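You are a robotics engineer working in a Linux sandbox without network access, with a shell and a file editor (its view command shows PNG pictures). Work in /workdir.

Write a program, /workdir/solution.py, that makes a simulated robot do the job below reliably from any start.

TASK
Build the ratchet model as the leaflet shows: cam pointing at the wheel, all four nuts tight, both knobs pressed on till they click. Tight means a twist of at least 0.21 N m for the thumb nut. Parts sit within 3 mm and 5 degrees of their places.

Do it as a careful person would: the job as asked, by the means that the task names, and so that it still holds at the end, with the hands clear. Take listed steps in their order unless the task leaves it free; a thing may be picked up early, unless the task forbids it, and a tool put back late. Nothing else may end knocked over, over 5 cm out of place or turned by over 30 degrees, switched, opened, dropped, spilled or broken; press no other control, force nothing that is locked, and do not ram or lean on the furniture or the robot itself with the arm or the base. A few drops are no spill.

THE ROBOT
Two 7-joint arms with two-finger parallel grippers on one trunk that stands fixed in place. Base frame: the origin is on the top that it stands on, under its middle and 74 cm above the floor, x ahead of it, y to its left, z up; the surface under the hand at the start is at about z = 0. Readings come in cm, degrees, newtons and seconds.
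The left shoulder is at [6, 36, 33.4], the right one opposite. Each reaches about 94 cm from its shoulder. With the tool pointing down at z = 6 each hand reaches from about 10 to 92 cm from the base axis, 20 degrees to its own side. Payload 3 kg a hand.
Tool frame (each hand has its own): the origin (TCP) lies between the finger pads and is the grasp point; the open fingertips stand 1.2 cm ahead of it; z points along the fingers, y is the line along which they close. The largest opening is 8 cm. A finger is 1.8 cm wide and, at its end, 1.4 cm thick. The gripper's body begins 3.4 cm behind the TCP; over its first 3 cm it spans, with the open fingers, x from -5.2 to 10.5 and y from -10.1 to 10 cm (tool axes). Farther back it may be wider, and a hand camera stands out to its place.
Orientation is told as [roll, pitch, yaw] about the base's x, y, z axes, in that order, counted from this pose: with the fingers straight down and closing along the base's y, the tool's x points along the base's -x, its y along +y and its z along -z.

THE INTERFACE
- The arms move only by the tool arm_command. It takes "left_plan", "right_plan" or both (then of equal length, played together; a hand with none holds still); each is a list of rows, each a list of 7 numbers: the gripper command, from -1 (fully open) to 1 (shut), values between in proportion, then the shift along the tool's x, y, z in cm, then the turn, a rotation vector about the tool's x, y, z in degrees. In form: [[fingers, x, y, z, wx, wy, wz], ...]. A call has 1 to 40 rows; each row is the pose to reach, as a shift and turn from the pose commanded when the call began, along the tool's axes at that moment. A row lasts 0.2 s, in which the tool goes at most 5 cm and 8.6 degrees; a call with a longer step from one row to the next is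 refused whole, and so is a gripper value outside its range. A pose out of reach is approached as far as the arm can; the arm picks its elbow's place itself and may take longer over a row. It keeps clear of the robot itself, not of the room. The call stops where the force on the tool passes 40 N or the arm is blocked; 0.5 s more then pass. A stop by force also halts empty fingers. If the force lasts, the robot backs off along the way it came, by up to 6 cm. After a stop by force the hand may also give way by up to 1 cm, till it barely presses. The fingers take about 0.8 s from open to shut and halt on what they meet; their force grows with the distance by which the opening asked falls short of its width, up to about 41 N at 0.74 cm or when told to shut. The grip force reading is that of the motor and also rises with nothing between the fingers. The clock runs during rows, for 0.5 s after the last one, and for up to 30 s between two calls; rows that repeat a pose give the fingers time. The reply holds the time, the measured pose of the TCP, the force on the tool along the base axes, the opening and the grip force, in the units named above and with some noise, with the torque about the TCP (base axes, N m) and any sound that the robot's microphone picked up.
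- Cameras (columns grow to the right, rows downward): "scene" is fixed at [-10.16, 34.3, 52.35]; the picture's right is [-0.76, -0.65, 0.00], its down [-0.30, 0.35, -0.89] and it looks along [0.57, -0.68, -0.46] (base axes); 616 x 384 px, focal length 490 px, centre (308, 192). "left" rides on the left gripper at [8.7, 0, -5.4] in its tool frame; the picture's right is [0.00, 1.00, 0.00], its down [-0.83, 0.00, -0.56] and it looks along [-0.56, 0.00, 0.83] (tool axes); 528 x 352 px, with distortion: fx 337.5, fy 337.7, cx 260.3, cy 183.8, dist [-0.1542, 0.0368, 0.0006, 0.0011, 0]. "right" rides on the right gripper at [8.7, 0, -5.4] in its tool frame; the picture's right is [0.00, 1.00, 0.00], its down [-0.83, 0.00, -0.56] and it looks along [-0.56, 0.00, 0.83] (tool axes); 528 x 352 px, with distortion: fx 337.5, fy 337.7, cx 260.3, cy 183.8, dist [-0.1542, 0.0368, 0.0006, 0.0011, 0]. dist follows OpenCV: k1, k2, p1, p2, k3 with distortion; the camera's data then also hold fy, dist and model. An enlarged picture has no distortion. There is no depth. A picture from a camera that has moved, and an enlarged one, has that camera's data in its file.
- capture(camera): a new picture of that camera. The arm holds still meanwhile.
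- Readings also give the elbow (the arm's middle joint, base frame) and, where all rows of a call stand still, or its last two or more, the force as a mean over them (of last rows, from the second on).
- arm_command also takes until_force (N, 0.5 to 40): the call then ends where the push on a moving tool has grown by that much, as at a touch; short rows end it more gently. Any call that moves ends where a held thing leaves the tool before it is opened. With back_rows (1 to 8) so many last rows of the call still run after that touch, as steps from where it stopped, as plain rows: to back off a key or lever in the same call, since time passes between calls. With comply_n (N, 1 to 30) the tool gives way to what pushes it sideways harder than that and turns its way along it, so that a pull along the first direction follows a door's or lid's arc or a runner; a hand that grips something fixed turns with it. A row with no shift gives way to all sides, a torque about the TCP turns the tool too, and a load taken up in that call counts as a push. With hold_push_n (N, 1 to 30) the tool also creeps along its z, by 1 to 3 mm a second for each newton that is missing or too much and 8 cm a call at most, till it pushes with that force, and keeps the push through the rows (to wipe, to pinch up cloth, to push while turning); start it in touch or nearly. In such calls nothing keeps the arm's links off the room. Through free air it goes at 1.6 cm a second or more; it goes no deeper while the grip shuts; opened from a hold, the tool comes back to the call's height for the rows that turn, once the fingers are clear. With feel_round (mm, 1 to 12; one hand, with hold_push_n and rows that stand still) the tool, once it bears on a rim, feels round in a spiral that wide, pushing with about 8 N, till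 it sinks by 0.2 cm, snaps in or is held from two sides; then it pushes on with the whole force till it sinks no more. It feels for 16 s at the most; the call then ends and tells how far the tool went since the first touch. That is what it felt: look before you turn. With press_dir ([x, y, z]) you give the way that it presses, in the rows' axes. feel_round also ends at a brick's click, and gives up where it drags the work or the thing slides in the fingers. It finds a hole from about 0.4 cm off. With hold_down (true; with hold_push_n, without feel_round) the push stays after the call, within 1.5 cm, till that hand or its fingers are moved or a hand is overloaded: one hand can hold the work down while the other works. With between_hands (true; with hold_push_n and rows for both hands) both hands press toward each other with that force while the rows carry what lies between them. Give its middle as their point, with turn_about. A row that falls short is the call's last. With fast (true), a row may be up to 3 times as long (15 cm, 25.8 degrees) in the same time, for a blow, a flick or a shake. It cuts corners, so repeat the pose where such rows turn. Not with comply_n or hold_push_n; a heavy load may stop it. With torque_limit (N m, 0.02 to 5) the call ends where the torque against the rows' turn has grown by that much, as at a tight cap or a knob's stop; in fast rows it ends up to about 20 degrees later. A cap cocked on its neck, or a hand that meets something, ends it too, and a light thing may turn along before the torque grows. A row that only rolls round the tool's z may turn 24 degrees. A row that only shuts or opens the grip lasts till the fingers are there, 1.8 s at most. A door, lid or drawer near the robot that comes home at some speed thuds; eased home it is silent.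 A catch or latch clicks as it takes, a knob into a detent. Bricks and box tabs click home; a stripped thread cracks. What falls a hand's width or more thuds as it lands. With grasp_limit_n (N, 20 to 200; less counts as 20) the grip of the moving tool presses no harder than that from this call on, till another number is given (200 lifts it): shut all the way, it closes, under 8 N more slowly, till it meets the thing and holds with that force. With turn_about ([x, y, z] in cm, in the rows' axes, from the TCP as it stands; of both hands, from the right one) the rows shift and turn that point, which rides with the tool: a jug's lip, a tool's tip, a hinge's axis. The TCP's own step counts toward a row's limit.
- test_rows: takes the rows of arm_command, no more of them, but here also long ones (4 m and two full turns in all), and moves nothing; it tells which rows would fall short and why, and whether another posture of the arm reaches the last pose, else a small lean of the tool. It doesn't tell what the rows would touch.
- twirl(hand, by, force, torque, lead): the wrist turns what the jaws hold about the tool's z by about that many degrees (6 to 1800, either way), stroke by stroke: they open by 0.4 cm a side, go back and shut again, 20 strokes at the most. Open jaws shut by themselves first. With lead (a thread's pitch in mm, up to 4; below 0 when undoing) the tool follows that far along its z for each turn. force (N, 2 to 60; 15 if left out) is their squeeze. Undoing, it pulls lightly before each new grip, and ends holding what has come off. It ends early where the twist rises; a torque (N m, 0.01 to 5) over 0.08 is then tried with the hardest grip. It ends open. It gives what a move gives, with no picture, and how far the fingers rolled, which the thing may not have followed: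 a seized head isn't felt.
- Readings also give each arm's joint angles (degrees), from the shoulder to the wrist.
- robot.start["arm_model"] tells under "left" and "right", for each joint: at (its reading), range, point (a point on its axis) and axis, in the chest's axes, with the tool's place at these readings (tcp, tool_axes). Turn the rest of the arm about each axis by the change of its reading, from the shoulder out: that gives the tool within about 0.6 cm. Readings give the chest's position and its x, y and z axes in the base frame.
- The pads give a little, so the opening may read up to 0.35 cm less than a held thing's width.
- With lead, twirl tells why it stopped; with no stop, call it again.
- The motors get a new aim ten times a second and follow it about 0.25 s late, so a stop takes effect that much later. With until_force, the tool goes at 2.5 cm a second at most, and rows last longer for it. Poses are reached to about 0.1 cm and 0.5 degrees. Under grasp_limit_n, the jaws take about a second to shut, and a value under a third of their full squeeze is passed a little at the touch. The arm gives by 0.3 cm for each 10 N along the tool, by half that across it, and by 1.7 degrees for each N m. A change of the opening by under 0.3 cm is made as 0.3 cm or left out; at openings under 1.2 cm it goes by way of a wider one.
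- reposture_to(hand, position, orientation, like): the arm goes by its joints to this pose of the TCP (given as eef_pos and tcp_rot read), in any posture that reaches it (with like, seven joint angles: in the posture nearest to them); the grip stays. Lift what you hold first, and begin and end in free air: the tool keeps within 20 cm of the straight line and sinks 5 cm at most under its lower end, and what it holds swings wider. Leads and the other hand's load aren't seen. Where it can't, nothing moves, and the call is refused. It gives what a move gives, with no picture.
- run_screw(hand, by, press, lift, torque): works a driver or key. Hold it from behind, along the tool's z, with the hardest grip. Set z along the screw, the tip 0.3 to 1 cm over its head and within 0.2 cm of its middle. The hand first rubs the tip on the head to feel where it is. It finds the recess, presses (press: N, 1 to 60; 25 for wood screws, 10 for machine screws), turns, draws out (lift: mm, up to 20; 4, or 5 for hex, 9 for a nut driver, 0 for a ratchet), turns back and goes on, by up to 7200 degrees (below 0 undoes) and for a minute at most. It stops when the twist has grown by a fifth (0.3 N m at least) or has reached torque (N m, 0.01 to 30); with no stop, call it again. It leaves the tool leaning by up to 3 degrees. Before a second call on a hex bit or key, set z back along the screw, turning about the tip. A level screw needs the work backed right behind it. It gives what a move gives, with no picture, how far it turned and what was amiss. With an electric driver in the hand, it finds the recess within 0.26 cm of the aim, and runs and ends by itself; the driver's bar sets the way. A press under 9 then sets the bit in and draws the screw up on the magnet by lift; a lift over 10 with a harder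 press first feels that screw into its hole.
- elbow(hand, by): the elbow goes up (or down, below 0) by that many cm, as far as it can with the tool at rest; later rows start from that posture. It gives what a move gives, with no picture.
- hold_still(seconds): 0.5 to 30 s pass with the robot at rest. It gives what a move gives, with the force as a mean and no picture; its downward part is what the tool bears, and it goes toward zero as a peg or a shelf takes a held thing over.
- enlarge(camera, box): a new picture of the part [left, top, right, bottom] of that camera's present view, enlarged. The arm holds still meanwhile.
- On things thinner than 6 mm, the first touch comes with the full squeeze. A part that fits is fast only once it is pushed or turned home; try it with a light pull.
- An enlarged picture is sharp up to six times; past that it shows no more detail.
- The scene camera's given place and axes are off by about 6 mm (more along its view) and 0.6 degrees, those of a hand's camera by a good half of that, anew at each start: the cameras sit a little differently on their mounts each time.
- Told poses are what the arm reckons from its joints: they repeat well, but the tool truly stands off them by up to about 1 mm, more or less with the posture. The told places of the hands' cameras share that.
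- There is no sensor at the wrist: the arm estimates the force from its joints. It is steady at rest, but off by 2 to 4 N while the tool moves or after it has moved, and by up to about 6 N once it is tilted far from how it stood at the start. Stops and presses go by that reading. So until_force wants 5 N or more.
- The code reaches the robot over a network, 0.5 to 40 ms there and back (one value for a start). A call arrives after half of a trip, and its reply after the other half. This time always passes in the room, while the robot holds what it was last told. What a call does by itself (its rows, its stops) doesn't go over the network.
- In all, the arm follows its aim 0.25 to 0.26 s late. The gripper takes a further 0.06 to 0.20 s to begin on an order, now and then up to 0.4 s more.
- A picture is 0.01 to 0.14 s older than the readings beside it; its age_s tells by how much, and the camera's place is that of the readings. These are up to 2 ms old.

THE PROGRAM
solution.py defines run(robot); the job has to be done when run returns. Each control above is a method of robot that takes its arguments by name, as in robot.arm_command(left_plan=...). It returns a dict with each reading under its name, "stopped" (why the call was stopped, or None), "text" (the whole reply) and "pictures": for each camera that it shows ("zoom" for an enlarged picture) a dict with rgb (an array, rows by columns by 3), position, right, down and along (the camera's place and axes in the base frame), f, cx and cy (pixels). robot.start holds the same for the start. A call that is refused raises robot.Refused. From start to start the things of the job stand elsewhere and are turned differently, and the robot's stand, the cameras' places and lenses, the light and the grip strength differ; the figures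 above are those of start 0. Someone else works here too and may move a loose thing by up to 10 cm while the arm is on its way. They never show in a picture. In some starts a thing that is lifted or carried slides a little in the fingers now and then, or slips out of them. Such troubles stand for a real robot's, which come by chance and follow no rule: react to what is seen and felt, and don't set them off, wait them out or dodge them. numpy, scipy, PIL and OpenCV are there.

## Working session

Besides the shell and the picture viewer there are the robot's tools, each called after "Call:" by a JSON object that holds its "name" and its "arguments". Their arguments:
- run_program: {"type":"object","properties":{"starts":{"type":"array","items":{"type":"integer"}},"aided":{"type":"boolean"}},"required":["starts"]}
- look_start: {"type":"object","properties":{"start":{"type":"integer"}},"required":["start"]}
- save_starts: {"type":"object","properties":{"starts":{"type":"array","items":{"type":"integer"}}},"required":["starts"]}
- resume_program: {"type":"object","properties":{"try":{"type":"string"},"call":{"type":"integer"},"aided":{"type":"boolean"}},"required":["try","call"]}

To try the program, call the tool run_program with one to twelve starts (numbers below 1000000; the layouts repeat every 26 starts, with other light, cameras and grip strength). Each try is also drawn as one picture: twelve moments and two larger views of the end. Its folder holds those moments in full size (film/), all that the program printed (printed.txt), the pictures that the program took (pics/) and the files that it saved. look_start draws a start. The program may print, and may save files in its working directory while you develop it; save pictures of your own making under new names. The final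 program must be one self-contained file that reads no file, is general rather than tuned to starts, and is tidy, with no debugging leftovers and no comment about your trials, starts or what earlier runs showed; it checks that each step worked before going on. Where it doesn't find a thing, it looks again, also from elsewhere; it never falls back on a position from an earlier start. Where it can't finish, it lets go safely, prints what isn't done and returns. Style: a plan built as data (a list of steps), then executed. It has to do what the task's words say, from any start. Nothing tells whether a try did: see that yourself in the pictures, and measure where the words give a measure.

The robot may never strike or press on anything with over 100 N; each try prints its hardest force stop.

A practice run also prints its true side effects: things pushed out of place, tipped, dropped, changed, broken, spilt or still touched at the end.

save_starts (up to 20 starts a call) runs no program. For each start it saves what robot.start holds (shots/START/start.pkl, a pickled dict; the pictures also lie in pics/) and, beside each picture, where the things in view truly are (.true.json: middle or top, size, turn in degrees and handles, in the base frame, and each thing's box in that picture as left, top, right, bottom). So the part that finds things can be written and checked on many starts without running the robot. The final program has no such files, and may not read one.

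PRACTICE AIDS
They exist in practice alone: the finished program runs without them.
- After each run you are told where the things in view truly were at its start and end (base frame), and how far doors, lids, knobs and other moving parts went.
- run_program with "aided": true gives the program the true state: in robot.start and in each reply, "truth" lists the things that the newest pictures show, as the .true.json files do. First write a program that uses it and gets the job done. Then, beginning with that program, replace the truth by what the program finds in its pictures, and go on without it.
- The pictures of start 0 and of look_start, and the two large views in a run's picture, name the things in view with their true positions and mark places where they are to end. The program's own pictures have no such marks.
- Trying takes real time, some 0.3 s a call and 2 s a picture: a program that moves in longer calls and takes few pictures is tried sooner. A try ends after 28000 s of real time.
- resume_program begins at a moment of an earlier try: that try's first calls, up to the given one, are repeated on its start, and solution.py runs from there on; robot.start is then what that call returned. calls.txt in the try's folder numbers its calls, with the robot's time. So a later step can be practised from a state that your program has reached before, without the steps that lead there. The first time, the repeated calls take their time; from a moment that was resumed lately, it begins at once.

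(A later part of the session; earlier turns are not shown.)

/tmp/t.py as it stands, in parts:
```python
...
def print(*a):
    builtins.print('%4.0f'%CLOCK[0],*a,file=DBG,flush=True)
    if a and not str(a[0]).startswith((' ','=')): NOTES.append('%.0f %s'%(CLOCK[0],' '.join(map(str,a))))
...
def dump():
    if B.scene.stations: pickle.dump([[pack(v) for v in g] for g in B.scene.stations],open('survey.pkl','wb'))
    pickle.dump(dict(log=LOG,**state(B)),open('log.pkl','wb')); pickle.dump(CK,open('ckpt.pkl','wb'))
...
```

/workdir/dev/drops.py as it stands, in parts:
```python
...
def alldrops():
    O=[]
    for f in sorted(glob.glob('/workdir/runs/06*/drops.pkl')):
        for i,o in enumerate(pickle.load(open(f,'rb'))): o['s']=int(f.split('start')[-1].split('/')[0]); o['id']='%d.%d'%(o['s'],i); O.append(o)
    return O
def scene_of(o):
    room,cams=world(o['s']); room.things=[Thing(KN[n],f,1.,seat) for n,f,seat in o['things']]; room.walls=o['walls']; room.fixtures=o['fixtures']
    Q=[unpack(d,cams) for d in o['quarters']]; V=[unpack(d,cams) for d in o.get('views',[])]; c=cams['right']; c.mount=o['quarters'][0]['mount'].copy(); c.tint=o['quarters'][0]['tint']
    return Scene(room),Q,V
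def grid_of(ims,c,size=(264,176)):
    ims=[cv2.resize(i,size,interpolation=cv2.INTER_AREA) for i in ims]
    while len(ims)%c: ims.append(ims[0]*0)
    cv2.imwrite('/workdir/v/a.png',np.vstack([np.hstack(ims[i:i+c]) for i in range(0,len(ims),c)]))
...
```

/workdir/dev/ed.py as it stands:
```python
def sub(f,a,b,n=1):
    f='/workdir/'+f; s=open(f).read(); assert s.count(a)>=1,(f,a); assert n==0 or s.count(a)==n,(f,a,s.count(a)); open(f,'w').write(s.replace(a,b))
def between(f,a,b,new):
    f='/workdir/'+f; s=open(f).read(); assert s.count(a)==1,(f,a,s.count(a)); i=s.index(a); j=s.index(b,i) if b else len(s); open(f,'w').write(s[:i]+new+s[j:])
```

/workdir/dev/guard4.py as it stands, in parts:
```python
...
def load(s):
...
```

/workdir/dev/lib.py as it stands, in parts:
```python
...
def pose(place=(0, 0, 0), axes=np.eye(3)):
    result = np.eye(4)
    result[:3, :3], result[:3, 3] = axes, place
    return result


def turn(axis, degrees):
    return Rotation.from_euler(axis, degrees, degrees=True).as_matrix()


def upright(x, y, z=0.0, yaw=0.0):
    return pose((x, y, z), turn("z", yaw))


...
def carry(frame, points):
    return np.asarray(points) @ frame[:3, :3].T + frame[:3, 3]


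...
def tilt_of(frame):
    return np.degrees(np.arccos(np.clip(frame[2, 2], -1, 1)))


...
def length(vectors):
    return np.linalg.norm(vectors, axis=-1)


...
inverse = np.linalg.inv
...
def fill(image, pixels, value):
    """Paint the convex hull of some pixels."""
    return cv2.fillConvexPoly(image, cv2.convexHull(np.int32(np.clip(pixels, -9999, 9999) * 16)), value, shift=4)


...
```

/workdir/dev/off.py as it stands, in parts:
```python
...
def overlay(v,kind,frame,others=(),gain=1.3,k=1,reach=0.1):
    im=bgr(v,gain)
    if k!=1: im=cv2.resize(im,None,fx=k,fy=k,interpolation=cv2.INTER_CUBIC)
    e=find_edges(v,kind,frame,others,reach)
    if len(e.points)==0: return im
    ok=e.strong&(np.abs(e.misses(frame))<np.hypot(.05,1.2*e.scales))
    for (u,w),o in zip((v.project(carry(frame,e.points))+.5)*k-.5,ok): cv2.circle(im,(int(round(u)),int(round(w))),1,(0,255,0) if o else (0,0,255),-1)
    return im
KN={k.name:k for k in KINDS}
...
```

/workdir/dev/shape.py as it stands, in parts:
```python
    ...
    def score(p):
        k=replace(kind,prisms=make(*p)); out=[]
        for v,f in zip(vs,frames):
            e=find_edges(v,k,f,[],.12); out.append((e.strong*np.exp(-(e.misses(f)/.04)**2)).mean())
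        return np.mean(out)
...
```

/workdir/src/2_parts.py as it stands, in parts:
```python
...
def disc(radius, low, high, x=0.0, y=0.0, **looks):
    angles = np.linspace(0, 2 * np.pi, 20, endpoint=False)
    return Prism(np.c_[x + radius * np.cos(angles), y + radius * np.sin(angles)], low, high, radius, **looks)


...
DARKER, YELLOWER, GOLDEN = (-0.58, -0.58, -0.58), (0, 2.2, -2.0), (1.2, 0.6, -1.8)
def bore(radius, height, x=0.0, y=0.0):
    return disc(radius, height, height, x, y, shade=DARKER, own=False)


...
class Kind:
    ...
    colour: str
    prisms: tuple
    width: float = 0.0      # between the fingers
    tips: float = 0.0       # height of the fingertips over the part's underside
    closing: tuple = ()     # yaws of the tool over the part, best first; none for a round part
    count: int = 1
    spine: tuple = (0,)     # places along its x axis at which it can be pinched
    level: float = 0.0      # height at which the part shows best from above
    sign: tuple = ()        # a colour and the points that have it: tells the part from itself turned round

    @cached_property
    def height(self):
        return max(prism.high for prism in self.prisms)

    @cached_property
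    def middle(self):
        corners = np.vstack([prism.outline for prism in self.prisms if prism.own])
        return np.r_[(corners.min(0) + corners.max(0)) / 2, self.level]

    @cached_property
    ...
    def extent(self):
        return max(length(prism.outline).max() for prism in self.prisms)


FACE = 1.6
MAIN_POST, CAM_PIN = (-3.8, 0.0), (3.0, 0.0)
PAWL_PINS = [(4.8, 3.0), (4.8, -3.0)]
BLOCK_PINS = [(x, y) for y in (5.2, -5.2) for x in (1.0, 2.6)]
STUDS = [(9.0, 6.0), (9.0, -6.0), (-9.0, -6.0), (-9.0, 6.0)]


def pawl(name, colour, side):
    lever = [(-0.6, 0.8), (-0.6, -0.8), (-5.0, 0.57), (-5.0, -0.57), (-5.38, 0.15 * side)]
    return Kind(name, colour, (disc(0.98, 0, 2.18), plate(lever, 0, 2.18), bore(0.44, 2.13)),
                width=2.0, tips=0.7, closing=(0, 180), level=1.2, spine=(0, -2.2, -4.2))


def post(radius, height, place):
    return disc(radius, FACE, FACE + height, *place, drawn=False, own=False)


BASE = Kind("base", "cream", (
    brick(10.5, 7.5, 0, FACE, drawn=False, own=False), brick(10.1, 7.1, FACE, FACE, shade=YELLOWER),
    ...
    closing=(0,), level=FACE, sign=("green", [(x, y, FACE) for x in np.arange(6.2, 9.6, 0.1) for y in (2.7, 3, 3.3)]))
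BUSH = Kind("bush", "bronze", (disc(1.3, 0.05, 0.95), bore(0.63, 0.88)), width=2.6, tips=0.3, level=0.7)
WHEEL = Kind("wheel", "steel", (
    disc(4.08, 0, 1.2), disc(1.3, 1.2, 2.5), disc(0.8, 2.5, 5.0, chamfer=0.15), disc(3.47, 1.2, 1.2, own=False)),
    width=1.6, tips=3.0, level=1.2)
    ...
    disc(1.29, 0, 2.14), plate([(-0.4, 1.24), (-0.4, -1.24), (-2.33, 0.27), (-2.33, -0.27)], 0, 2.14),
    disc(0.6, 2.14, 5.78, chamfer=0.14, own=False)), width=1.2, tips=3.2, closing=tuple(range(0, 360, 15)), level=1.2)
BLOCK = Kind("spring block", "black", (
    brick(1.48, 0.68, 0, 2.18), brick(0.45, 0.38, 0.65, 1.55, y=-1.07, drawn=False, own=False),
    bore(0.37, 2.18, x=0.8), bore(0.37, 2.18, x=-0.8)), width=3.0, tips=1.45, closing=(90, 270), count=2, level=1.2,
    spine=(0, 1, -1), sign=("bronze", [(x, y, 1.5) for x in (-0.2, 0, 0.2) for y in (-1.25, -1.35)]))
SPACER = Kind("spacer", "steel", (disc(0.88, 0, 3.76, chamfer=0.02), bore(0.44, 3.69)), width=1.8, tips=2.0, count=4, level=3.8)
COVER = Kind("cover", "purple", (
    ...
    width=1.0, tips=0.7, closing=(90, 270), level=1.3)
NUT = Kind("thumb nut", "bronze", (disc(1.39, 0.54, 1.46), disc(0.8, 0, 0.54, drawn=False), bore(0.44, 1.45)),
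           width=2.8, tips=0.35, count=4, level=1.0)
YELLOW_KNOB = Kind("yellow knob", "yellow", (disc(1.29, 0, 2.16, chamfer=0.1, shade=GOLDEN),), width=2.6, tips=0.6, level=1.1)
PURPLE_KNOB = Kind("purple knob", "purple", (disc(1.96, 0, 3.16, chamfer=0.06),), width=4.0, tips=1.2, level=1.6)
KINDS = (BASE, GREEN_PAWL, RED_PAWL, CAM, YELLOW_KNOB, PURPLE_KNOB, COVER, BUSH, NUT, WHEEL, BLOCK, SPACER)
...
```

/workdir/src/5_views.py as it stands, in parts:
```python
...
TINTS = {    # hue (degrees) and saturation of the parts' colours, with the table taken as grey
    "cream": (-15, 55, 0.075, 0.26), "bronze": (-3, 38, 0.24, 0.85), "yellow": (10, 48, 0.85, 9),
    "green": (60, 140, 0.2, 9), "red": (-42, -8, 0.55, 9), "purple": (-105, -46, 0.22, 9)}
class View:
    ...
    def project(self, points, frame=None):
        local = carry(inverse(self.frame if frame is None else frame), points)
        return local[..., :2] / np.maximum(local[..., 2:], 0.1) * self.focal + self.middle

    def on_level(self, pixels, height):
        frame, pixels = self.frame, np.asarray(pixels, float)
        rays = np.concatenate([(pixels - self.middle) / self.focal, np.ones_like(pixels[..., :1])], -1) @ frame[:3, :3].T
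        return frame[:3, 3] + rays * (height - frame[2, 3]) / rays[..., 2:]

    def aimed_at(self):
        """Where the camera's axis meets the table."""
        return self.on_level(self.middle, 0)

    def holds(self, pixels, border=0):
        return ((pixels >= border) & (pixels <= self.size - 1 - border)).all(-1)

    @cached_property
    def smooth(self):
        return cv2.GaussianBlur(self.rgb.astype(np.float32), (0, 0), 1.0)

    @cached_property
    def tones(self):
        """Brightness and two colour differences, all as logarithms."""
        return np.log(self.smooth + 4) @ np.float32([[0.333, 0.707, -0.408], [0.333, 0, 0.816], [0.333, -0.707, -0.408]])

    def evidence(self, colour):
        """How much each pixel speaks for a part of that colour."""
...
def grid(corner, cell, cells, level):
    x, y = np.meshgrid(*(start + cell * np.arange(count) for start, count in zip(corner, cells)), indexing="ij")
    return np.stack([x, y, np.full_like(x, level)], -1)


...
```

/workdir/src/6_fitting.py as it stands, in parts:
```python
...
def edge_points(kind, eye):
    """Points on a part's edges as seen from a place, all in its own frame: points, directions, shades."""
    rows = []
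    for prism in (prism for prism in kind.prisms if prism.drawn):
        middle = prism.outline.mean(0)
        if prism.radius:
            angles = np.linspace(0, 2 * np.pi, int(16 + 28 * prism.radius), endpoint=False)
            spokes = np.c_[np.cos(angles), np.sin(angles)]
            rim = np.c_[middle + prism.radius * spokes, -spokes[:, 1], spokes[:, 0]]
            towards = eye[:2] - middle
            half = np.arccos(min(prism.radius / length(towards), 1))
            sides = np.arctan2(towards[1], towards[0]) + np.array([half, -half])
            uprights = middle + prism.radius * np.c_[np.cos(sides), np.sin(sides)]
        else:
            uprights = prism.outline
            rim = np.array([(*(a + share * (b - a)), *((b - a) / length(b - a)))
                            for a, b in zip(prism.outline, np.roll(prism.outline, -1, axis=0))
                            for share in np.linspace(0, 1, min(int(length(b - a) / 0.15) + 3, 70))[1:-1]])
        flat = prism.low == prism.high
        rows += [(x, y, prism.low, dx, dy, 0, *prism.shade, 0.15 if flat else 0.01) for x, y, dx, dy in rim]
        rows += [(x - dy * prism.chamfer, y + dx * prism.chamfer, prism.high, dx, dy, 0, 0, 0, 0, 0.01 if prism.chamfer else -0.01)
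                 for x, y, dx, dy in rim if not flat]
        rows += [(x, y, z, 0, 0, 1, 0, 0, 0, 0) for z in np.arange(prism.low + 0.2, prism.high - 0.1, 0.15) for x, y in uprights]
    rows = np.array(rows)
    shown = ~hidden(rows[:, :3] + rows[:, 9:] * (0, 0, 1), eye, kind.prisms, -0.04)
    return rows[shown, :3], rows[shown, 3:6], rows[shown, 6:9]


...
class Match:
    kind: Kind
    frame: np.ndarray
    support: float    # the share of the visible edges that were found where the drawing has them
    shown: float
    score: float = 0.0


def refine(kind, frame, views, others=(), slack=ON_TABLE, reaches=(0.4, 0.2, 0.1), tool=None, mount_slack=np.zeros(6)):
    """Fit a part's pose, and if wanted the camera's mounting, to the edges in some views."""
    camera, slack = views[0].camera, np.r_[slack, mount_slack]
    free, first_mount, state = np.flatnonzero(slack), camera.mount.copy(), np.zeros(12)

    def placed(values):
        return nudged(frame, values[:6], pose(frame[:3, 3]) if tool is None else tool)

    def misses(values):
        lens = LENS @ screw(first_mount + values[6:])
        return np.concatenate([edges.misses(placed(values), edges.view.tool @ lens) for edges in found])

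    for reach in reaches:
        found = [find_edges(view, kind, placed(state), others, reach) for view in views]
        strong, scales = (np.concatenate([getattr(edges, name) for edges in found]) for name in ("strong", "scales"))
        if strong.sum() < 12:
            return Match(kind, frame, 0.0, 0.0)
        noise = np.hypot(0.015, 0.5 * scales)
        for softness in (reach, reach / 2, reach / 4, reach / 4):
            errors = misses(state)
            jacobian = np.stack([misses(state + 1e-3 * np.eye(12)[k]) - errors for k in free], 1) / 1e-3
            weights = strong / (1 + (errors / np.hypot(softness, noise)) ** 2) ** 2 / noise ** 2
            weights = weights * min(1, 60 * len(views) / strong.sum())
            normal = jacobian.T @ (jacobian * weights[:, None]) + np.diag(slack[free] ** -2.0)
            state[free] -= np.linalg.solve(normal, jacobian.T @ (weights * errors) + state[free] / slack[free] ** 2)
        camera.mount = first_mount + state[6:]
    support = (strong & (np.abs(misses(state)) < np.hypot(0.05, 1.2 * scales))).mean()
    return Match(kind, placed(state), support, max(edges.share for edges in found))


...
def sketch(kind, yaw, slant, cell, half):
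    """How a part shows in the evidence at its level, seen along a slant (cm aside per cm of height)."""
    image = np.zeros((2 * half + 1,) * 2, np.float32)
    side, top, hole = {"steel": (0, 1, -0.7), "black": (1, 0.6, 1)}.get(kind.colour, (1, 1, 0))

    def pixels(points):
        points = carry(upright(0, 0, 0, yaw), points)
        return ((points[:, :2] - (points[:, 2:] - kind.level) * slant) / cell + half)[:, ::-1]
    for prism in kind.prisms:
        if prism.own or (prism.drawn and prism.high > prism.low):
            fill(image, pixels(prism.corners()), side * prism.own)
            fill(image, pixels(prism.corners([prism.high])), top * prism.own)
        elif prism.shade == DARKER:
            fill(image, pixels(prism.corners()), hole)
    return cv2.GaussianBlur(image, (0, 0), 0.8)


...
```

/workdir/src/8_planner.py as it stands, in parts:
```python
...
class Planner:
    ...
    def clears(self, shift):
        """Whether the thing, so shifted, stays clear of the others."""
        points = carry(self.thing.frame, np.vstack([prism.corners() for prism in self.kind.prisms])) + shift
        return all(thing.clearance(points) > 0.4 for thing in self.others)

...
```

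View /workdir/v/a.png

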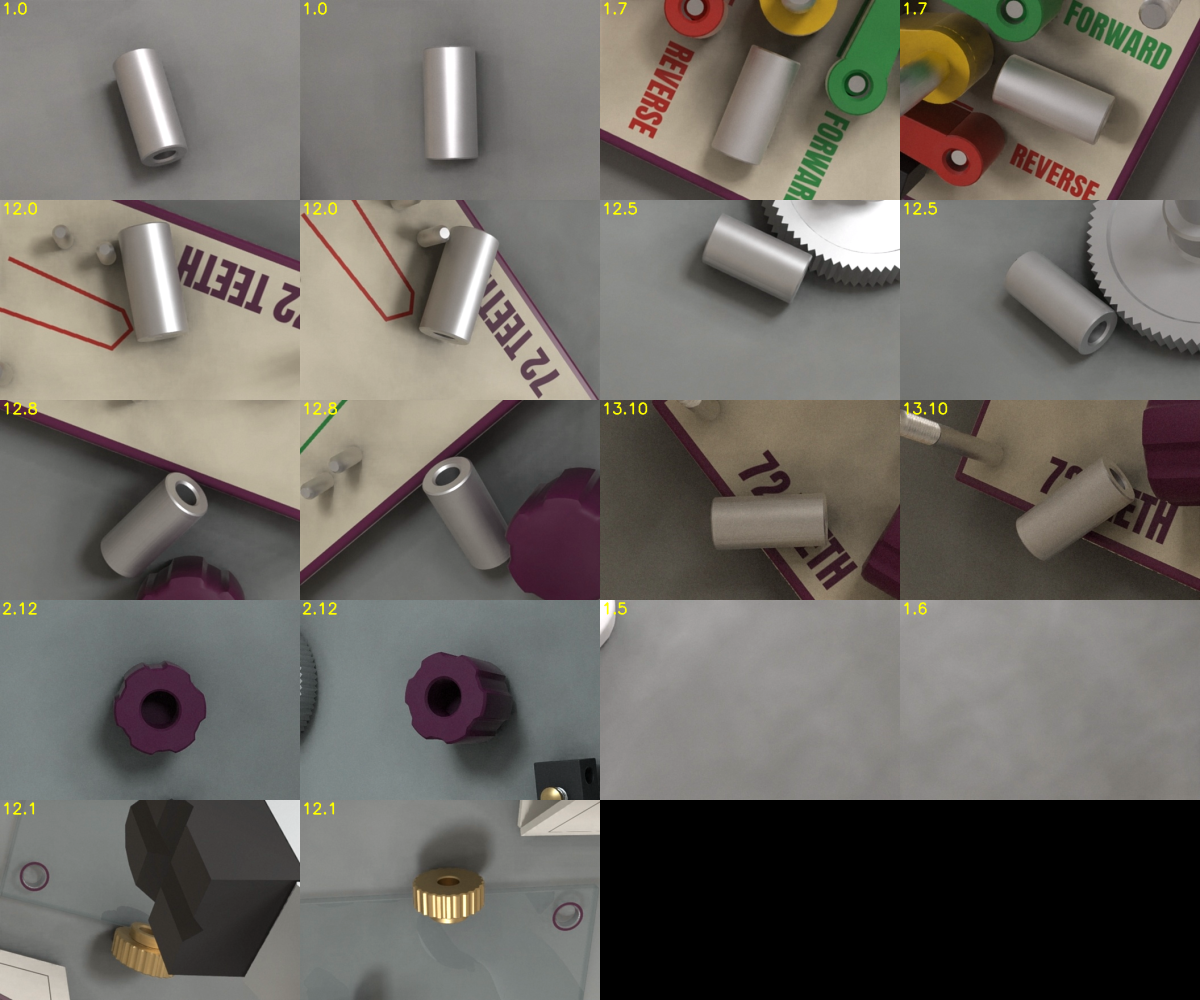

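```bash
cd /workdir/dev; export OMP_NUM_THREADS=1 OPENBLAS_NUM_THREADS=1; python3 - <<'E'
from ed import *
P='src/2_parts.py'
sub(P,'''    sign: tuple = ()        # a colour and the points that have it: tells the part from itself turned round
''','''    sign: tuple = ()        # a colour and the points that have it: tells the part from itself turned round
    falls: tuple = ()       # its sides that may be up after a fall
    reversible: bool = False    # whether it is the same upside down
''')
sub(P,'''        return max(length(prism.outline).max() for prism in self.prisms)

''','''        return max(length(prism.outline).max() for prism in self.prisms)

    @cached_property
    def corners(self):
        return np.vstack([prism.corners() for prism in self.prisms])

    @cached_property
    def centre(self):
        return np.r_[self.middle[:2], self.height / 2]

    def bottom(self, frame):
        """The height of its lowest point in a pose."""
        return carry(frame, self.corners)[:, 2].min()

    @cached_property
    def rests(self):
        """The ways in which it can lie, upright first, each as a pose with its centre at the origin."""
        angles = [(np.degrees(np.arctan2(np.hypot(x, y), z)), np.degrees(np.arctan2(y, x))) for x, y, z in ((0, 0, 1), *self.falls)]
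        return [pose(axes=turn("y", -tilt) @ turn("z", -yaw)) @ pose(-self.centre) for tilt, yaw in angles]

''')
sub(P,'''FACE = 1.6
''','''FACE = 1.6
SIDE, UNDERSIDE = (1, 0, 0), (0, 0, -1)
''')
sub(P,'''bore(0.44, 2.13)),
                width=2.0, tips=0.7, closing=(0, 180), level=1.2, spine=(0, -2.2, -4.2))''','''bore(0.44, 2.13), bore(0.44, 0)),
                width=2.0, tips=0.7, closing=(0, 180), level=1.2, spine=(0, -2.2, -4.2),
                falls=((0.08, 1, 0), (0.08, -1, 0), UNDERSIDE))''')
sub(P,'''(disc(1.3, 0.05, 0.95), bore(0.63, 0.88)), width=2.6, tips=0.3, level=0.7)''','''(disc(1.3, 0.05, 0.95), bore(0.63, 0.88), bore(0.63, 0)),
            width=2.6, tips=0.2, level=0.7, falls=(SIDE,), reversible=True)''')
sub(P,'''own=False)), width=1.2, tips=3.2, closing=tuple(range(0, 360, 15)), level=1.2)''','''own=False), bore(0.44, 0)),
    width=1.2, tips=3.2, closing=tuple(range(0, 360, 15)), level=1.2, falls=((0.45, 0.89, 0), (0.45, -0.89, 0)))''')
sub(P,'''    bore(0.37, 2.18, x=0.8), bore(0.37, 2.18, x=-0.8)), width=3.0, tips=1.45, closing=(90, 270), count=2, level=1.2,
    spine=(0, 1, -1), sign=("bronze", [(x, y, 1.5) for x in (-0.2, 0, 0.2) for y in (-1.25, -1.35)]))''','''    *(bore(0.37, z, x) for x in (0.8, -0.8) for z in (0, 2.18))), width=3.0, tips=1.45, closing=(90, 270), count=2, level=1.2,
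    spine=(0, 1, -1), sign=("bronze", [(x, y, 1.5) for x in (-0.2, 0, 0.2) for y in (-1.25, -1.35)]),
    falls=(SIDE, (0, 1, 0), (0, -1, 0)), reversible=True)''')
sub(P,'''bore(0.44, 3.69)), width=1.8, tips=2.0, count=4, level=3.8)''','''bore(0.44, 3.69), bore(0.44, 0)),
              width=1.8, tips=2.0, count=4, level=3.8, falls=(SIDE,), reversible=True)''')
sub(P,'''disc(0.8, 0, 0.54, drawn=False), bore(0.44, 1.45)),
           width=2.8, tips=0.35, count=4, level=1.0)''','''disc(0.8, 0, 0.54), bore(0.44, 1.45), bore(0.44, 0)),
           width=2.8, tips=0.35, count=4, level=1.0, falls=(SIDE, UNDERSIDE))''')
sub(P,'''shade=GOLDEN),), width=2.6, tips=0.6, level=1.1)''','''shade=GOLDEN), bore(0.63, 0)),
                   width=2.6, tips=0.6, level=1.1, falls=(SIDE, UNDERSIDE))''')
sub(P,'''chamfer=0.06),), width=4.0, tips=1.2, level=1.6)''','''chamfer=0.06), bore(0.83, 0)),
                   width=4.0, tips=1.2, level=1.6, falls=(SIDE, UNDERSIDE))''')
F='src/6_fitting.py'
sub(F,"    for prism in (prism for prism in kind.prisms if prism.drawn):","    for prism in (prism for prism in kind.prisms if prism.drawn and (prism.high > 0 or eye[2] < 0)):")
sub(F,'''        flat = prism.low == prism.high
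        rows += [(x, y, prism.low, dx, dy, 0, *prism.shade, 0.15 if flat else 0.01) for x, y, dx, dy in rim]''','''        flat, side = prism.low == prism.high, 1 if prism.high > 0 else -1
        rows += [(x, y, prism.low, side * dx, side * dy, 0, *prism.shade, 0.15 * side if flat else 0.01) for x, y, dx, dy in rim]''')
sub(F,"        elif prism.shade == DARKER:","        elif prism.shade == DARKER and prism.high > 0:")
sub('src/8_planner.py',"np.vstack([prism.corners() for prism in self.kind.prisms])","self.kind.corners")
sub('src/5_views.py','''    @cached_property
    def unblocked(self):''','''    def coloured(self, colour):
        """1 where a pixel can belong to a part of that colour, however the part lies."""
        dark = self.tones[..., 0] < np.median(self.tones[..., 0]) - 0.5
        dull = length(self.tones[..., 1:] - self.camera.tint) < 0.28
        return np.float32({"black": dark & dull, "steel": ~dark & dull}[colour]) if colour not in TINTS else self.evidence(colour)

    @cached_property
    def unblocked(self):''')
open('/workdir/src/6_fitting_b.py','w').write('''

# ---------------------------------------------------------------- finding a part that has fallen

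ANYHOW = (0.5, 0.5, 0.5, 15, 15, 15)


class Outlines:
    """The directions of the edges and the colour in one view, in cells of a millimetre at some distance."""

    def __init__(self, view, kind, point, others):
        self.view, self.kind = view, kind
        self.scale = min(length(point - view.frame[:3, 3]) / view.focal / 0.1, 1)
        colour = view.coloured(kind.colour)
        for other in (other for other in others if other.kind.colour == kind.colour):
            for prism in (prism for prism in other.kind.prisms if prism.own):
                fill(colour, view.project(carry(other.frame, prism.corners())), 0.4 * (other.kind is WHEEL))
        layers = np.dstack([view.tones, colour]) * np.float32([1, 1.5, 1.5, 1])
        layers, shown = (cv2.resize(image, None, fx=self.scale, fy=self.scale, interpolation=cv2.INTER_AREA)
                         for image in (layers, view.unblocked))
        down, across = np.gradient(layers[..., :3], axis=(0, 1))
        slopes = np.dstack([(across ** 2 - down ** 2).sum(-1), 2 * (across * down).sum(-1), (across ** 2 + down ** 2).sum(-1)])
        slopes = cv2.GaussianBlur(slopes, (0, 0), 0.9)
        field = np.dstack([slopes[..., :2] / (slopes[..., 2:] + 4e-4), layers[..., 3] - 0.6]) * shown[..., None]
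        self.half = int(14 * length(kind.corners - kind.centre).max())
        self.field = cv2.copyMakeBorder(field, *[self.half] * 4, cv2.BORDER_CONSTANT)

    def cells(self, points):
        return (self.view.project(points) + 0.5) * self.scale - 0.5

    def scores(self, frame):
        """How well the part, as it shows in this pose, fits with its centre at each cell."""
        points, directions, _ = edge_points(self.kind, carry(inverse(frame), self.view.frame[:3, 3]))
        cells, middle = self.cells(carry(frame, points)), self.cells(carry(frame, self.kind.centre))
        along = self.cells(carry(frame, points + 0.01 * directions)) - cells
        angles, weights = 2 * np.arctan2(along[:, 1], along[:, 0]), (10 * length(along)).clip(0, 1) / 100
        template = np.zeros((2 * self.half + 1, 2 * self.half + 1, 3), np.float32)
        for layer, share, values in ((0, 1, -np.cos(angles)), (1, 1, -np.sin(angles)), (2, 0.7, 0.7)):
            columns, rows = np.rint((cells - middle) * share + self.half).clip(0, 2 * self.half).astype(int).T
            np.add.at(template, (rows, columns, layer), values * weights)
        return cv2.matchTemplate(self.field, template, cv2.TM_CCORR) - 0.4 * weights.sum()


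def lying_poses(kind, centre):
    """The poses in which a part may lie with its centre at a point."""
    return [upright(*centre, yaw) @ rest for rest in kind.rests
            for yaw in range(0, 360, 10 if kind.closing else 15 if abs(rest[2, 2]) < 0.5 else 360)]


def glimpses(kind, view, others):
    """The points of a view, taken as a little over the table, that look most like the part, each with its score."""
    aim = view.on_level(view.size / 2, 1.5)
    outlines = Outlines(view, kind, aim, others)
    best = np.max([outlines.scores(frame) for frame in lying_poses(kind, aim)], 0)
    peaks = np.argwhere((best == ndimage.maximum_filter(best, 25)) & (best > 0))
    return [(best[row, column], view.on_level(np.array([column + 0.5, row + 0.5]) / outlines.scale, 1.5)) for row, column in peaks]


def examine(kind, views, point, others):
    """Fit a part that lies anyhow, at any height, near the first view's line of sight to a point."""
    eye, starts = views[0].frame[:3, 3], []
    sight = point + (np.arange(0.3, 8, 0.12)[:, None] - point[2]) * (eye - point) / (eye - point)[2]
    centres = (sight[:, None, None] + grid((-1.2, -1.2), 0.1, (25, 25), 0)).reshape(-1, 3)
    fields = [Outlines(view, kind, point, others) for view in views]
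    cells = [np.rint(field.cells(centres)).clip(0, field.view.size * field.scale - 1.5).astype(int).T for field in fields]
    for frame in lying_poses(kind, point):
        scores = np.mean([field.scores(frame)[rows, columns] for field, (columns, rows) in zip(fields, cells)], 0)
        starts.append((scores.max(), pose(centres[scores.argmax()] - point) @ frame))
    starts.sort(key=lambda start: -start[0])
    tilts = sorted({round(tilt_of(frame)) for _, frame in starts})
    matches = []
    for tilt in tilts:
        for _, start in [start for start in starts if round(tilt_of(start[1])) == tilt][:6:2]:
            match = refine(kind, start, views, others, ANYHOW, (0.5, 0.3, 0.2, 0.1))
            match.score = match.count * (match.support - 0.5)
            matches.append(match)
    return max(matches, key=lambda match: match.score)
''')
sub(F,'''    score: float = 0.0
''','''    count: int = 0    # of the edge points that were looked for
    score: float = 0.0
''')
sub(F,"support, max(edges.share for edges in found))","support, max(edges.share for edges in found), len(strong))")
E
python3 build.py; cat > hunt.py <<'E'
from drops import *
def one(i):
    o=O[i]; sc,Q,V=scene_of(o); k=KN[o['kind']]; T=o['truth']; c=np.array(T['centre'])-(0,0,0); t0=time.time(); oth=sc.room.things
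    G=sorted((g for v in Q for g in glimpses(k,v,oth)),key=lambda g:-g[0]); eye=Q[0].frame[:3,3]; p=Q[0].on_level(Q[0].project(c),1.5)
    rank=[j for j,g in enumerate(G) if length(g[1]-p)<1.3]; vis=any(v.holds(v.project(c),10) and v.unblocked[tuple(np.int32(v.project(c))[::-1])] for v in Q); t1=time.time()
    fp=[g[0] for g in G if length(g[1]-p)>3]
    m=examine(k,V,G[rank[0]][1] if rank else p,oth); e=carry(m.frame,k.centre)-c; tl=tilt_of(m.frame); dt=min(abs(tl-T['tilt']),abs(180-tl-T['tilt']) if k.reversible else 999)
    return '%s %-7s z%.1f t%3d rank %s/%d %.2f fp %.2f | sup %.2f n%d err %.1f tilt %.0f %s (%.0f %.0f s)'%(o['id'],k.name[:7],c[2],T['tilt'],rank[0] if rank else '-' if vis else 'out',len(G),G[rank[0]][0] if rank else 0,max(fp,default=0),m.support,m.count,length(e),tl,'BAD'*int(dt>8 or length(e)>.45),t1-t0,time.time()-t1),m
O=[o for o in alldrops() if 'views' in o and o['truth']['centre'][2]>0 and (len(sys.argv)<2 or o['id'] in sys.argv or o['kind'] in sys.argv)]
if __name__=='__main__':
    from multiprocessing import Pool
    R=Pool(2).map(one,range(len(O))); pickle.dump({o['id']:r[1].frame for o,r in zip(O,R)},open('/tmp/fits.pkl','wb'))
    for l,m in sorted(R,key=lambda r:r[0].split()[1]): print(l)
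E
time python3 hunt.py
```

```text
12.14 bush    z2.1 t180 rank 0/8 0.75 fp 0.75 | sup 0.70 n351 err 0.1 tilt 1  (2 1 s)
2.8 bush    z2.1 t  0 rank 1/8 0.67 fp 0.84 | sup 0.79 n256 err 0.4 tilt 3  (2 1 s)
7.0 bush    z2.1 t180 rank 0/8 0.50 fp 0.38 | sup 0.70 n359 err 0.1 tilt 2  (2 1 s)
8.4 bush    z2.9 t 90 rank 1/9 0.44 fp 0.82 | sup 0.51 n251 err 0.1 tilt 87  (2 1 s)
13.11 cam     z1.1 t 90 rank 0/2 0.60 fp 0.59 | sup 0.55 n649 err 1.0 tilt 90 BAD (7 3 s)
2.9 cam     z2.7 t 90 rank 0/2 0.41 fp 0.00 | sup 0.72 n502 err 0.3 tilt 92  (7 3 s)
8.8 cam     z1.1 t 90 rank 1/3 0.38 fp 0.32 | sup 0.85 n648 err 0.2 tilt 89  (7 3 s)
12.9 green p z0.8 t 90 rank 0/3 0.69 fp 0.06 | sup 0.83 n609 err 0.2 tilt 90  (9 5 s)
13.4 green p z1.1 t180 rank 0/1 0.63 fp 0.00 | sup 0.71 n642 err 0.7 tilt 5 BAD (9 6 s)
2.6 green p z2.7 t  0 rank 0/2 0.46 fp 0.00 | sup 0.77 n484 err 0.3 tilt 178 BAD (10 6 s)
7.6 green p z1.8 t 96 rank 0/2 1.05 fp 0.00 | sup 0.61 n575 err 0.3 tilt 93  (10 6 s)
8.0 green p z2.7 t180 rank 0/1 0.66 fp 0.00 | sup 0.70 n467 err 0.2 tilt 180  (10 6 s)
2.12 purple  z1.6 t180 rank 1/3 0.72 fp 0.73 | sup 0.65 n457 err 0.2 tilt 180  (2 1 s)
12.7 red paw z1.1 t  0 rank 0/2 1.13 fp 0.00 | sup 0.76 n660 err 0.1 tilt 179 BAD (10 5 s)
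13.1 red paw z1.1 t  0 rank 0/4 0.14 fp 0.03 | sup 0.76 n632 err 0.1 tilt 2  (9 5 s)
2.15 red paw z1.1 t180 rank 0/1 1.16 fp 0.00 | sup 0.78 n653 err 0.2 tilt 179  (10 5 s)
7.4 red paw z0.9 t 90 rank 0/1 1.28 fp 0.00 | sup 0.87 n541 err 0.1 tilt 90  (10 6 s)
1.0 spacer  z0.9 t 90 rank 0/132 0.59 fp 0.54 | sup 0.56 n362 err 0.3 tilt 90  (3 1 s)
1.2 spacer  z5.7 t  0 rank -/113 0.00 fp 0.61 | sup 0.89 n300 err 0.3 tilt 2  (2 1 s)
1.7 spacer  z2.5 t 90 rank 1/133 0.56 fp 0.68 | sup 0.74 n354 err 0.2 tilt 91  (2 1 s)
12.0 spacer  z2.5 t 90 rank 0/182 0.53 fp 0.46 | sup 0.55 n357 err 0.2 tilt 89  (2 1 s)
12.5 spacer  z0.9 t 90 rank 0/200 0.57 fp 0.56 | sup 0.67 n376 err 0.2 tilt 89  (2 1 s)
12.8 spacer  z1.6 t 64 rank 0/195 0.74 fp 0.68 | sup 0.48 n318 err 0.6 tilt 90 BAD (2 1 s)
12.12 spacer  z3.5 t  0 rank 5/188 0.45 fp 0.63 | sup 0.73 n410 err 0.1 tilt 0  (2 1 s)
13.8 spacer  z3.5 t  0 rank 14/188 0.38 fp 0.55 | sup 0.69 n312 err 0.7 tilt 13 BAD (2 1 s)
13.10 spacer  z2.5 t 90 rank 0/139 0.63 fp 0.46 | sup 0.65 n386 err 0.5 tilt 90 BAD (2 1 s)
13.12 spacer  z2.5 t 90 rank 15/172 0.37 fp 0.84 | sup 0.62 n378 err 0.2 tilt 91  (2 1 s)
2.1 spacer  z0.9 t 90 rank 0/157 0.76 fp 0.56 | sup 0.78 n406 err 0.3 tilt 90  (2 1 s)
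2.3 spacer  z2.5 t 90 rank 17/181 0.39 fp 0.82 | sup 0.58 n316 err 0.2 tilt 89  (2 1 s)
2.5 spacer  z1.9 t  0 rank 48/204 0.31 fp 0.80 | sup 0.65 n353 err 0.1 tilt 0  (2 1 s)
7.3 spacer  z0.9 t 90 rank 0/183 0.62 fp 0.56 | sup 0.82 n411 err 0.1 tilt 90  (2 1 s)
7.5 spacer  z0.9 t 90 rank 0/163 0.62 fp 0.60 | sup 0.77 n387 err 0.2 tilt 90  (2 1 s)
7.14 spacer  z0.9 t 90 rank 0/178 0.74 fp 0.70 | sup 0.78 n391 err 0.2 tilt 90  (2 1 s)
7.15 spacer  z0.9 t 90 rank 0/133 0.66 fp 0.63 | sup 0.88 n417 err 0.1 tilt 89  (2 1 s)
8.3 spacer  z0.9 t 90 rank 0/170 0.53 fp 0.48 | sup 0.62 n400 err 0.1 tilt 92  (2 1 s)
8.6 spacer  z3.1 t 70 rank 64/193 0.27 fp 0.72 | sup 0.62 n407 err 0.1 tilt 77  (2 1 s)
8.12 spacer  z0.9 t 90 rank 2/188 0.62 fp 0.71 | sup 0.61 n347 err 0.1 tilt 87  (2 1 s)
8.13 spacer  z2.5 t 90 rank 3/143 0.49 fp 0.67 | sup 0.63 n336 err 0.1 tilt 88  (2 1 s)
9.2 spacer  z0.9 t 90 rank 0/145 0.66 fp 0.52 | sup 0.86 n410 err 0.1 tilt 90  (2 1 s)
9.3 spacer  z0.9 t 90 rank 0/162 0.69 fp 0.64 | sup 0.82 n402 err 0.1 tilt 89  (2 1 s)
12.10 spring  z2.7 t 90 rank 0/17 0.54 fp 0.45 | sup 0.84 n418 err 0.5 tilt 89 BAD (12 3 s)
2.7 spring  z1.1 t  0 rank 2/17 0.40 fp 0.56 | sup 0.67 n448 err 0.3 tilt 1  (14 3 s)
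2.10 spring  z1.3 t104 rank -/8 0.00 fp 0.26 | sup 0.81 n519 err 0.4 tilt 102  (13 3 s)
7.1 spring  z1.1 t  0 rank 0/20 0.97 fp 0.52 | sup 0.92 n518 err 0.3 tilt 0  (13 3 s)
7.9 spring  z2.7 t  0 rank 1/21 0.55 fp 1.06 | sup 0.90 n485 err 0.4 tilt 1  (14 3 s)
8.5 spring  z2.7 t 90 rank 0/14 0.73 fp 0.20 | sup 0.49 n509 err 0.3 tilt 92  (14 3 s)
9.1 spring  z1.1 t 90 rank 0/14 0.62 fp 0.20 | sup 0.89 n469 err 0.4 tilt 89  (14 3 s)
1.8 thumb n z0.8 t  0 rank 0/10 0.97 fp 0.84 | sup 0.75 n366 err 0.3 tilt 2  (2 1 s)
12.1 thumb n z1.4 t 90 rank 0/5 0.35 fp 0.07 | sup 0.70 n390 err 0.0 tilt 89  (2 1 s)
12.2 thumb n z0.8 t  0 rank 0/6 0.85 fp 0.39 | sup 0.84 n364 err 0.1 tilt 1  (2 1 s)
12.6 thumb n z0.8 t  0 rank 1/5 1.02 fp 1.12 | sup 0.76 n301 err 0.1 tilt 1  (2 1 s)
13.5 thumb n z1.5 t 74 rank 3/36 0.29 fp 0.90 | sup 0.55 n433 err 0.7 tilt 77 BAD (2 1 s)
13.6 thumb n z1.3 t180 rank 1/25 1.02 fp 1.02 | sup 0.57 n567 err 0.4 tilt 174  (2 1 s)
13.7 thumb n z0.8 t  0 rank 2/23 0.80 fp 1.12 | sup 0.67 n363 err 0.5 tilt 1 BAD (2 1 s)
2.0 thumb n z2.4 t180 rank 0/6 0.93 fp 0.09 | sup 0.77 n463 err 0.4 tilt 177  (2 1 s)
2.2 thumb n z3.0 t 90 rank 1/11 0.38 fp 1.01 | sup 0.77 n415 err 0.3 tilt 89  (2 1 s)
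2.13 thumb n z2.4 t  0 rank 3/15 0.69 fp 1.20 | sup 0.79 n355 err 0.2 tilt 2  (2 1 s)
4.1 thumb n z6.7 t  0 rank 0/7 0.63 fp 0.08 | sup 0.81 n349 err 0.1 tilt 1  (2 1 s)
4.2 thumb n z0.8 t180 rank 0/34 1.24 fp 0.75 | sup 0.72 n558 err 0.1 tilt 178  (2 1 s)
4.3 thumb n z0.8 t  0 rank 1/48 0.99 fp 1.05 | sup 0.92 n365 err 0.1 tilt 1  (2 1 s)
7.2 thumb n z3.0 t 90 rank 2/4 0.18 fp 0.68 | sup 0.62 n434 err 0.3 tilt 91  (2 1 s)
7.7 thumb n z0.8 t  0 rank 1/7 0.80 fp 1.06 | sup 0.58 n310 err 0.2 tilt 1  (2 1 s)
7.13 thumb n z2.4 t180 rank 0/9 1.03 fp 0.98 | sup 0.68 n534 err 0.2 tilt 170 BAD (2 1 s)
8.1 thumb n z0.8 t180 rank 0/8 1.02 fp 0.15 | sup 0.83 n550 err 0.1 tilt 177  (2 1 s)
8.9 thumb n z0.8 t180 rank 0/12 1.21 fp 1.09 | sup 0.75 n557 err 0.2 tilt 178  (2 1 s)
8.10 thumb n z1.4 t 90 rank 0/6 0.50 fp 0.46 | sup 0.78 n403 err 0.0 tilt 88  (2 1 s)
9.0 thumb n z0.8 t  0 rank 0/13 0.78 fp 0.23 | sup 0.92 n372 err 0.1 tilt 2  (2 1 s)
9.5 thumb n z0.8 t180 rank 0/11 1.17 fp 0.88 | sup 0.85 n559 err 0.1 tilt 178  (2 1 s)
12.3 wheel   z2.5 t  0 rank 0/15 1.41 fp 0.73 | sup 0.66 n1191 err 0.3 tilt 1  (0 0 s)
13.3 wheel   z4.1 t  0 rank 0/12 1.31 fp 0.32 | sup 0.53 n1237 err 0.7 tilt 1 BAD (0 0 s)
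2.14 wheel   z4.1 t  0 rank 0/8 1.51 fp 0.21 | sup 0.67 n1341 err 0.2 tilt 0  (0 0 s)
7.10 wheel   z2.5 t  0 rank -/10 0.00 fp 0.49 | sup 0.73 n1358 err 0.1 tilt 1  (0 0 s)
8.2 wheel   z5.5 t 21 rank 0/8 0.91 fp 0.54 | sup 0.39 n1383 err 1.3 tilt 4 BAD (0 0 s)
real	3m38.656s
user	6m49.950s
sys	0m8.403s
```

```bash
cd /workdir/dev; export OMP_NUM_THREADS=1 OPENBLAS_NUM_THREADS=1; cat > _a.py <<'E'
from drops import *
F=pickle.load(open('/tmp/fits.pkl','rb')); O={o['id']:o for o in alldrops()}
for s in (1,2,4,7,8,9,12,13):
    E=np.array([carry(f,KN[O[i]['kind']].centre)-O[i]['truth']['centre'] for i,f in F.items() if O[i]['s']==s]); o=[o for o in O.values() if o['s']==s][0]
    print(s,np.median(E,0),E.std(0),'level %.2f'%o['level'],o['quarters'][0]['mount'])
ims=[]
for i in ('13.11','12.7','12.8','8.2'):
    sc,Q,V=scene_of(O[i])
    for v in V: ims.append(overlay(v,KN[O[i]['kind']],F[i],sc.room.things))
grid_of(ims,3,(400,267))
E
python3 _a.py
```

```text
1 [ 0.14  0.09 -0.23] [0.03 0.04 0.06] level 0.28 [ 0.36  0.52  0.01  0.06  0.1  -0.06]
2 [ 0.13  0.02 -0.21] [0.1  0.1  0.13] level 0.27 [ 0.14  0.13 -0.05 -0.35  0.08  0.06]
4 [-0.07 -0.01 -0.05] [0.01 0.04 0.07] level -0.10 [-0.3  -0.23  0.08  0.06 -0.22 -0.16]
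7 [-0.02 -0.04 -0.05] [0.12 0.1  0.11] level 0.18 [-0.08  0.04 -0.03 -0.18 -0.09 -0.01]
8 [-0.02  0.01 -0.04] [0.14 0.1  0.33] level 0.18 [-0.25  0.32  0.1   0.08 -0.05 -0.04]
9 [ 0.03  0.01 -0.09] [0.04 0.02 0.14] level -0.02 [-0.31 -0.34  0.   -0.1   0.13  0.12]
12 [ 0.05  0.04 -0.09] [0.05 0.08 0.24] level 0.20 [ 0.01  0.5  -0.04 -0.31 -0.04 -0.01]
13 [ 0.26  0.07 -0.33] [0.14 0.16 0.41] level 0.51 [ 0.44  0.22  0.09 -0.27  0.18  0.12]
```

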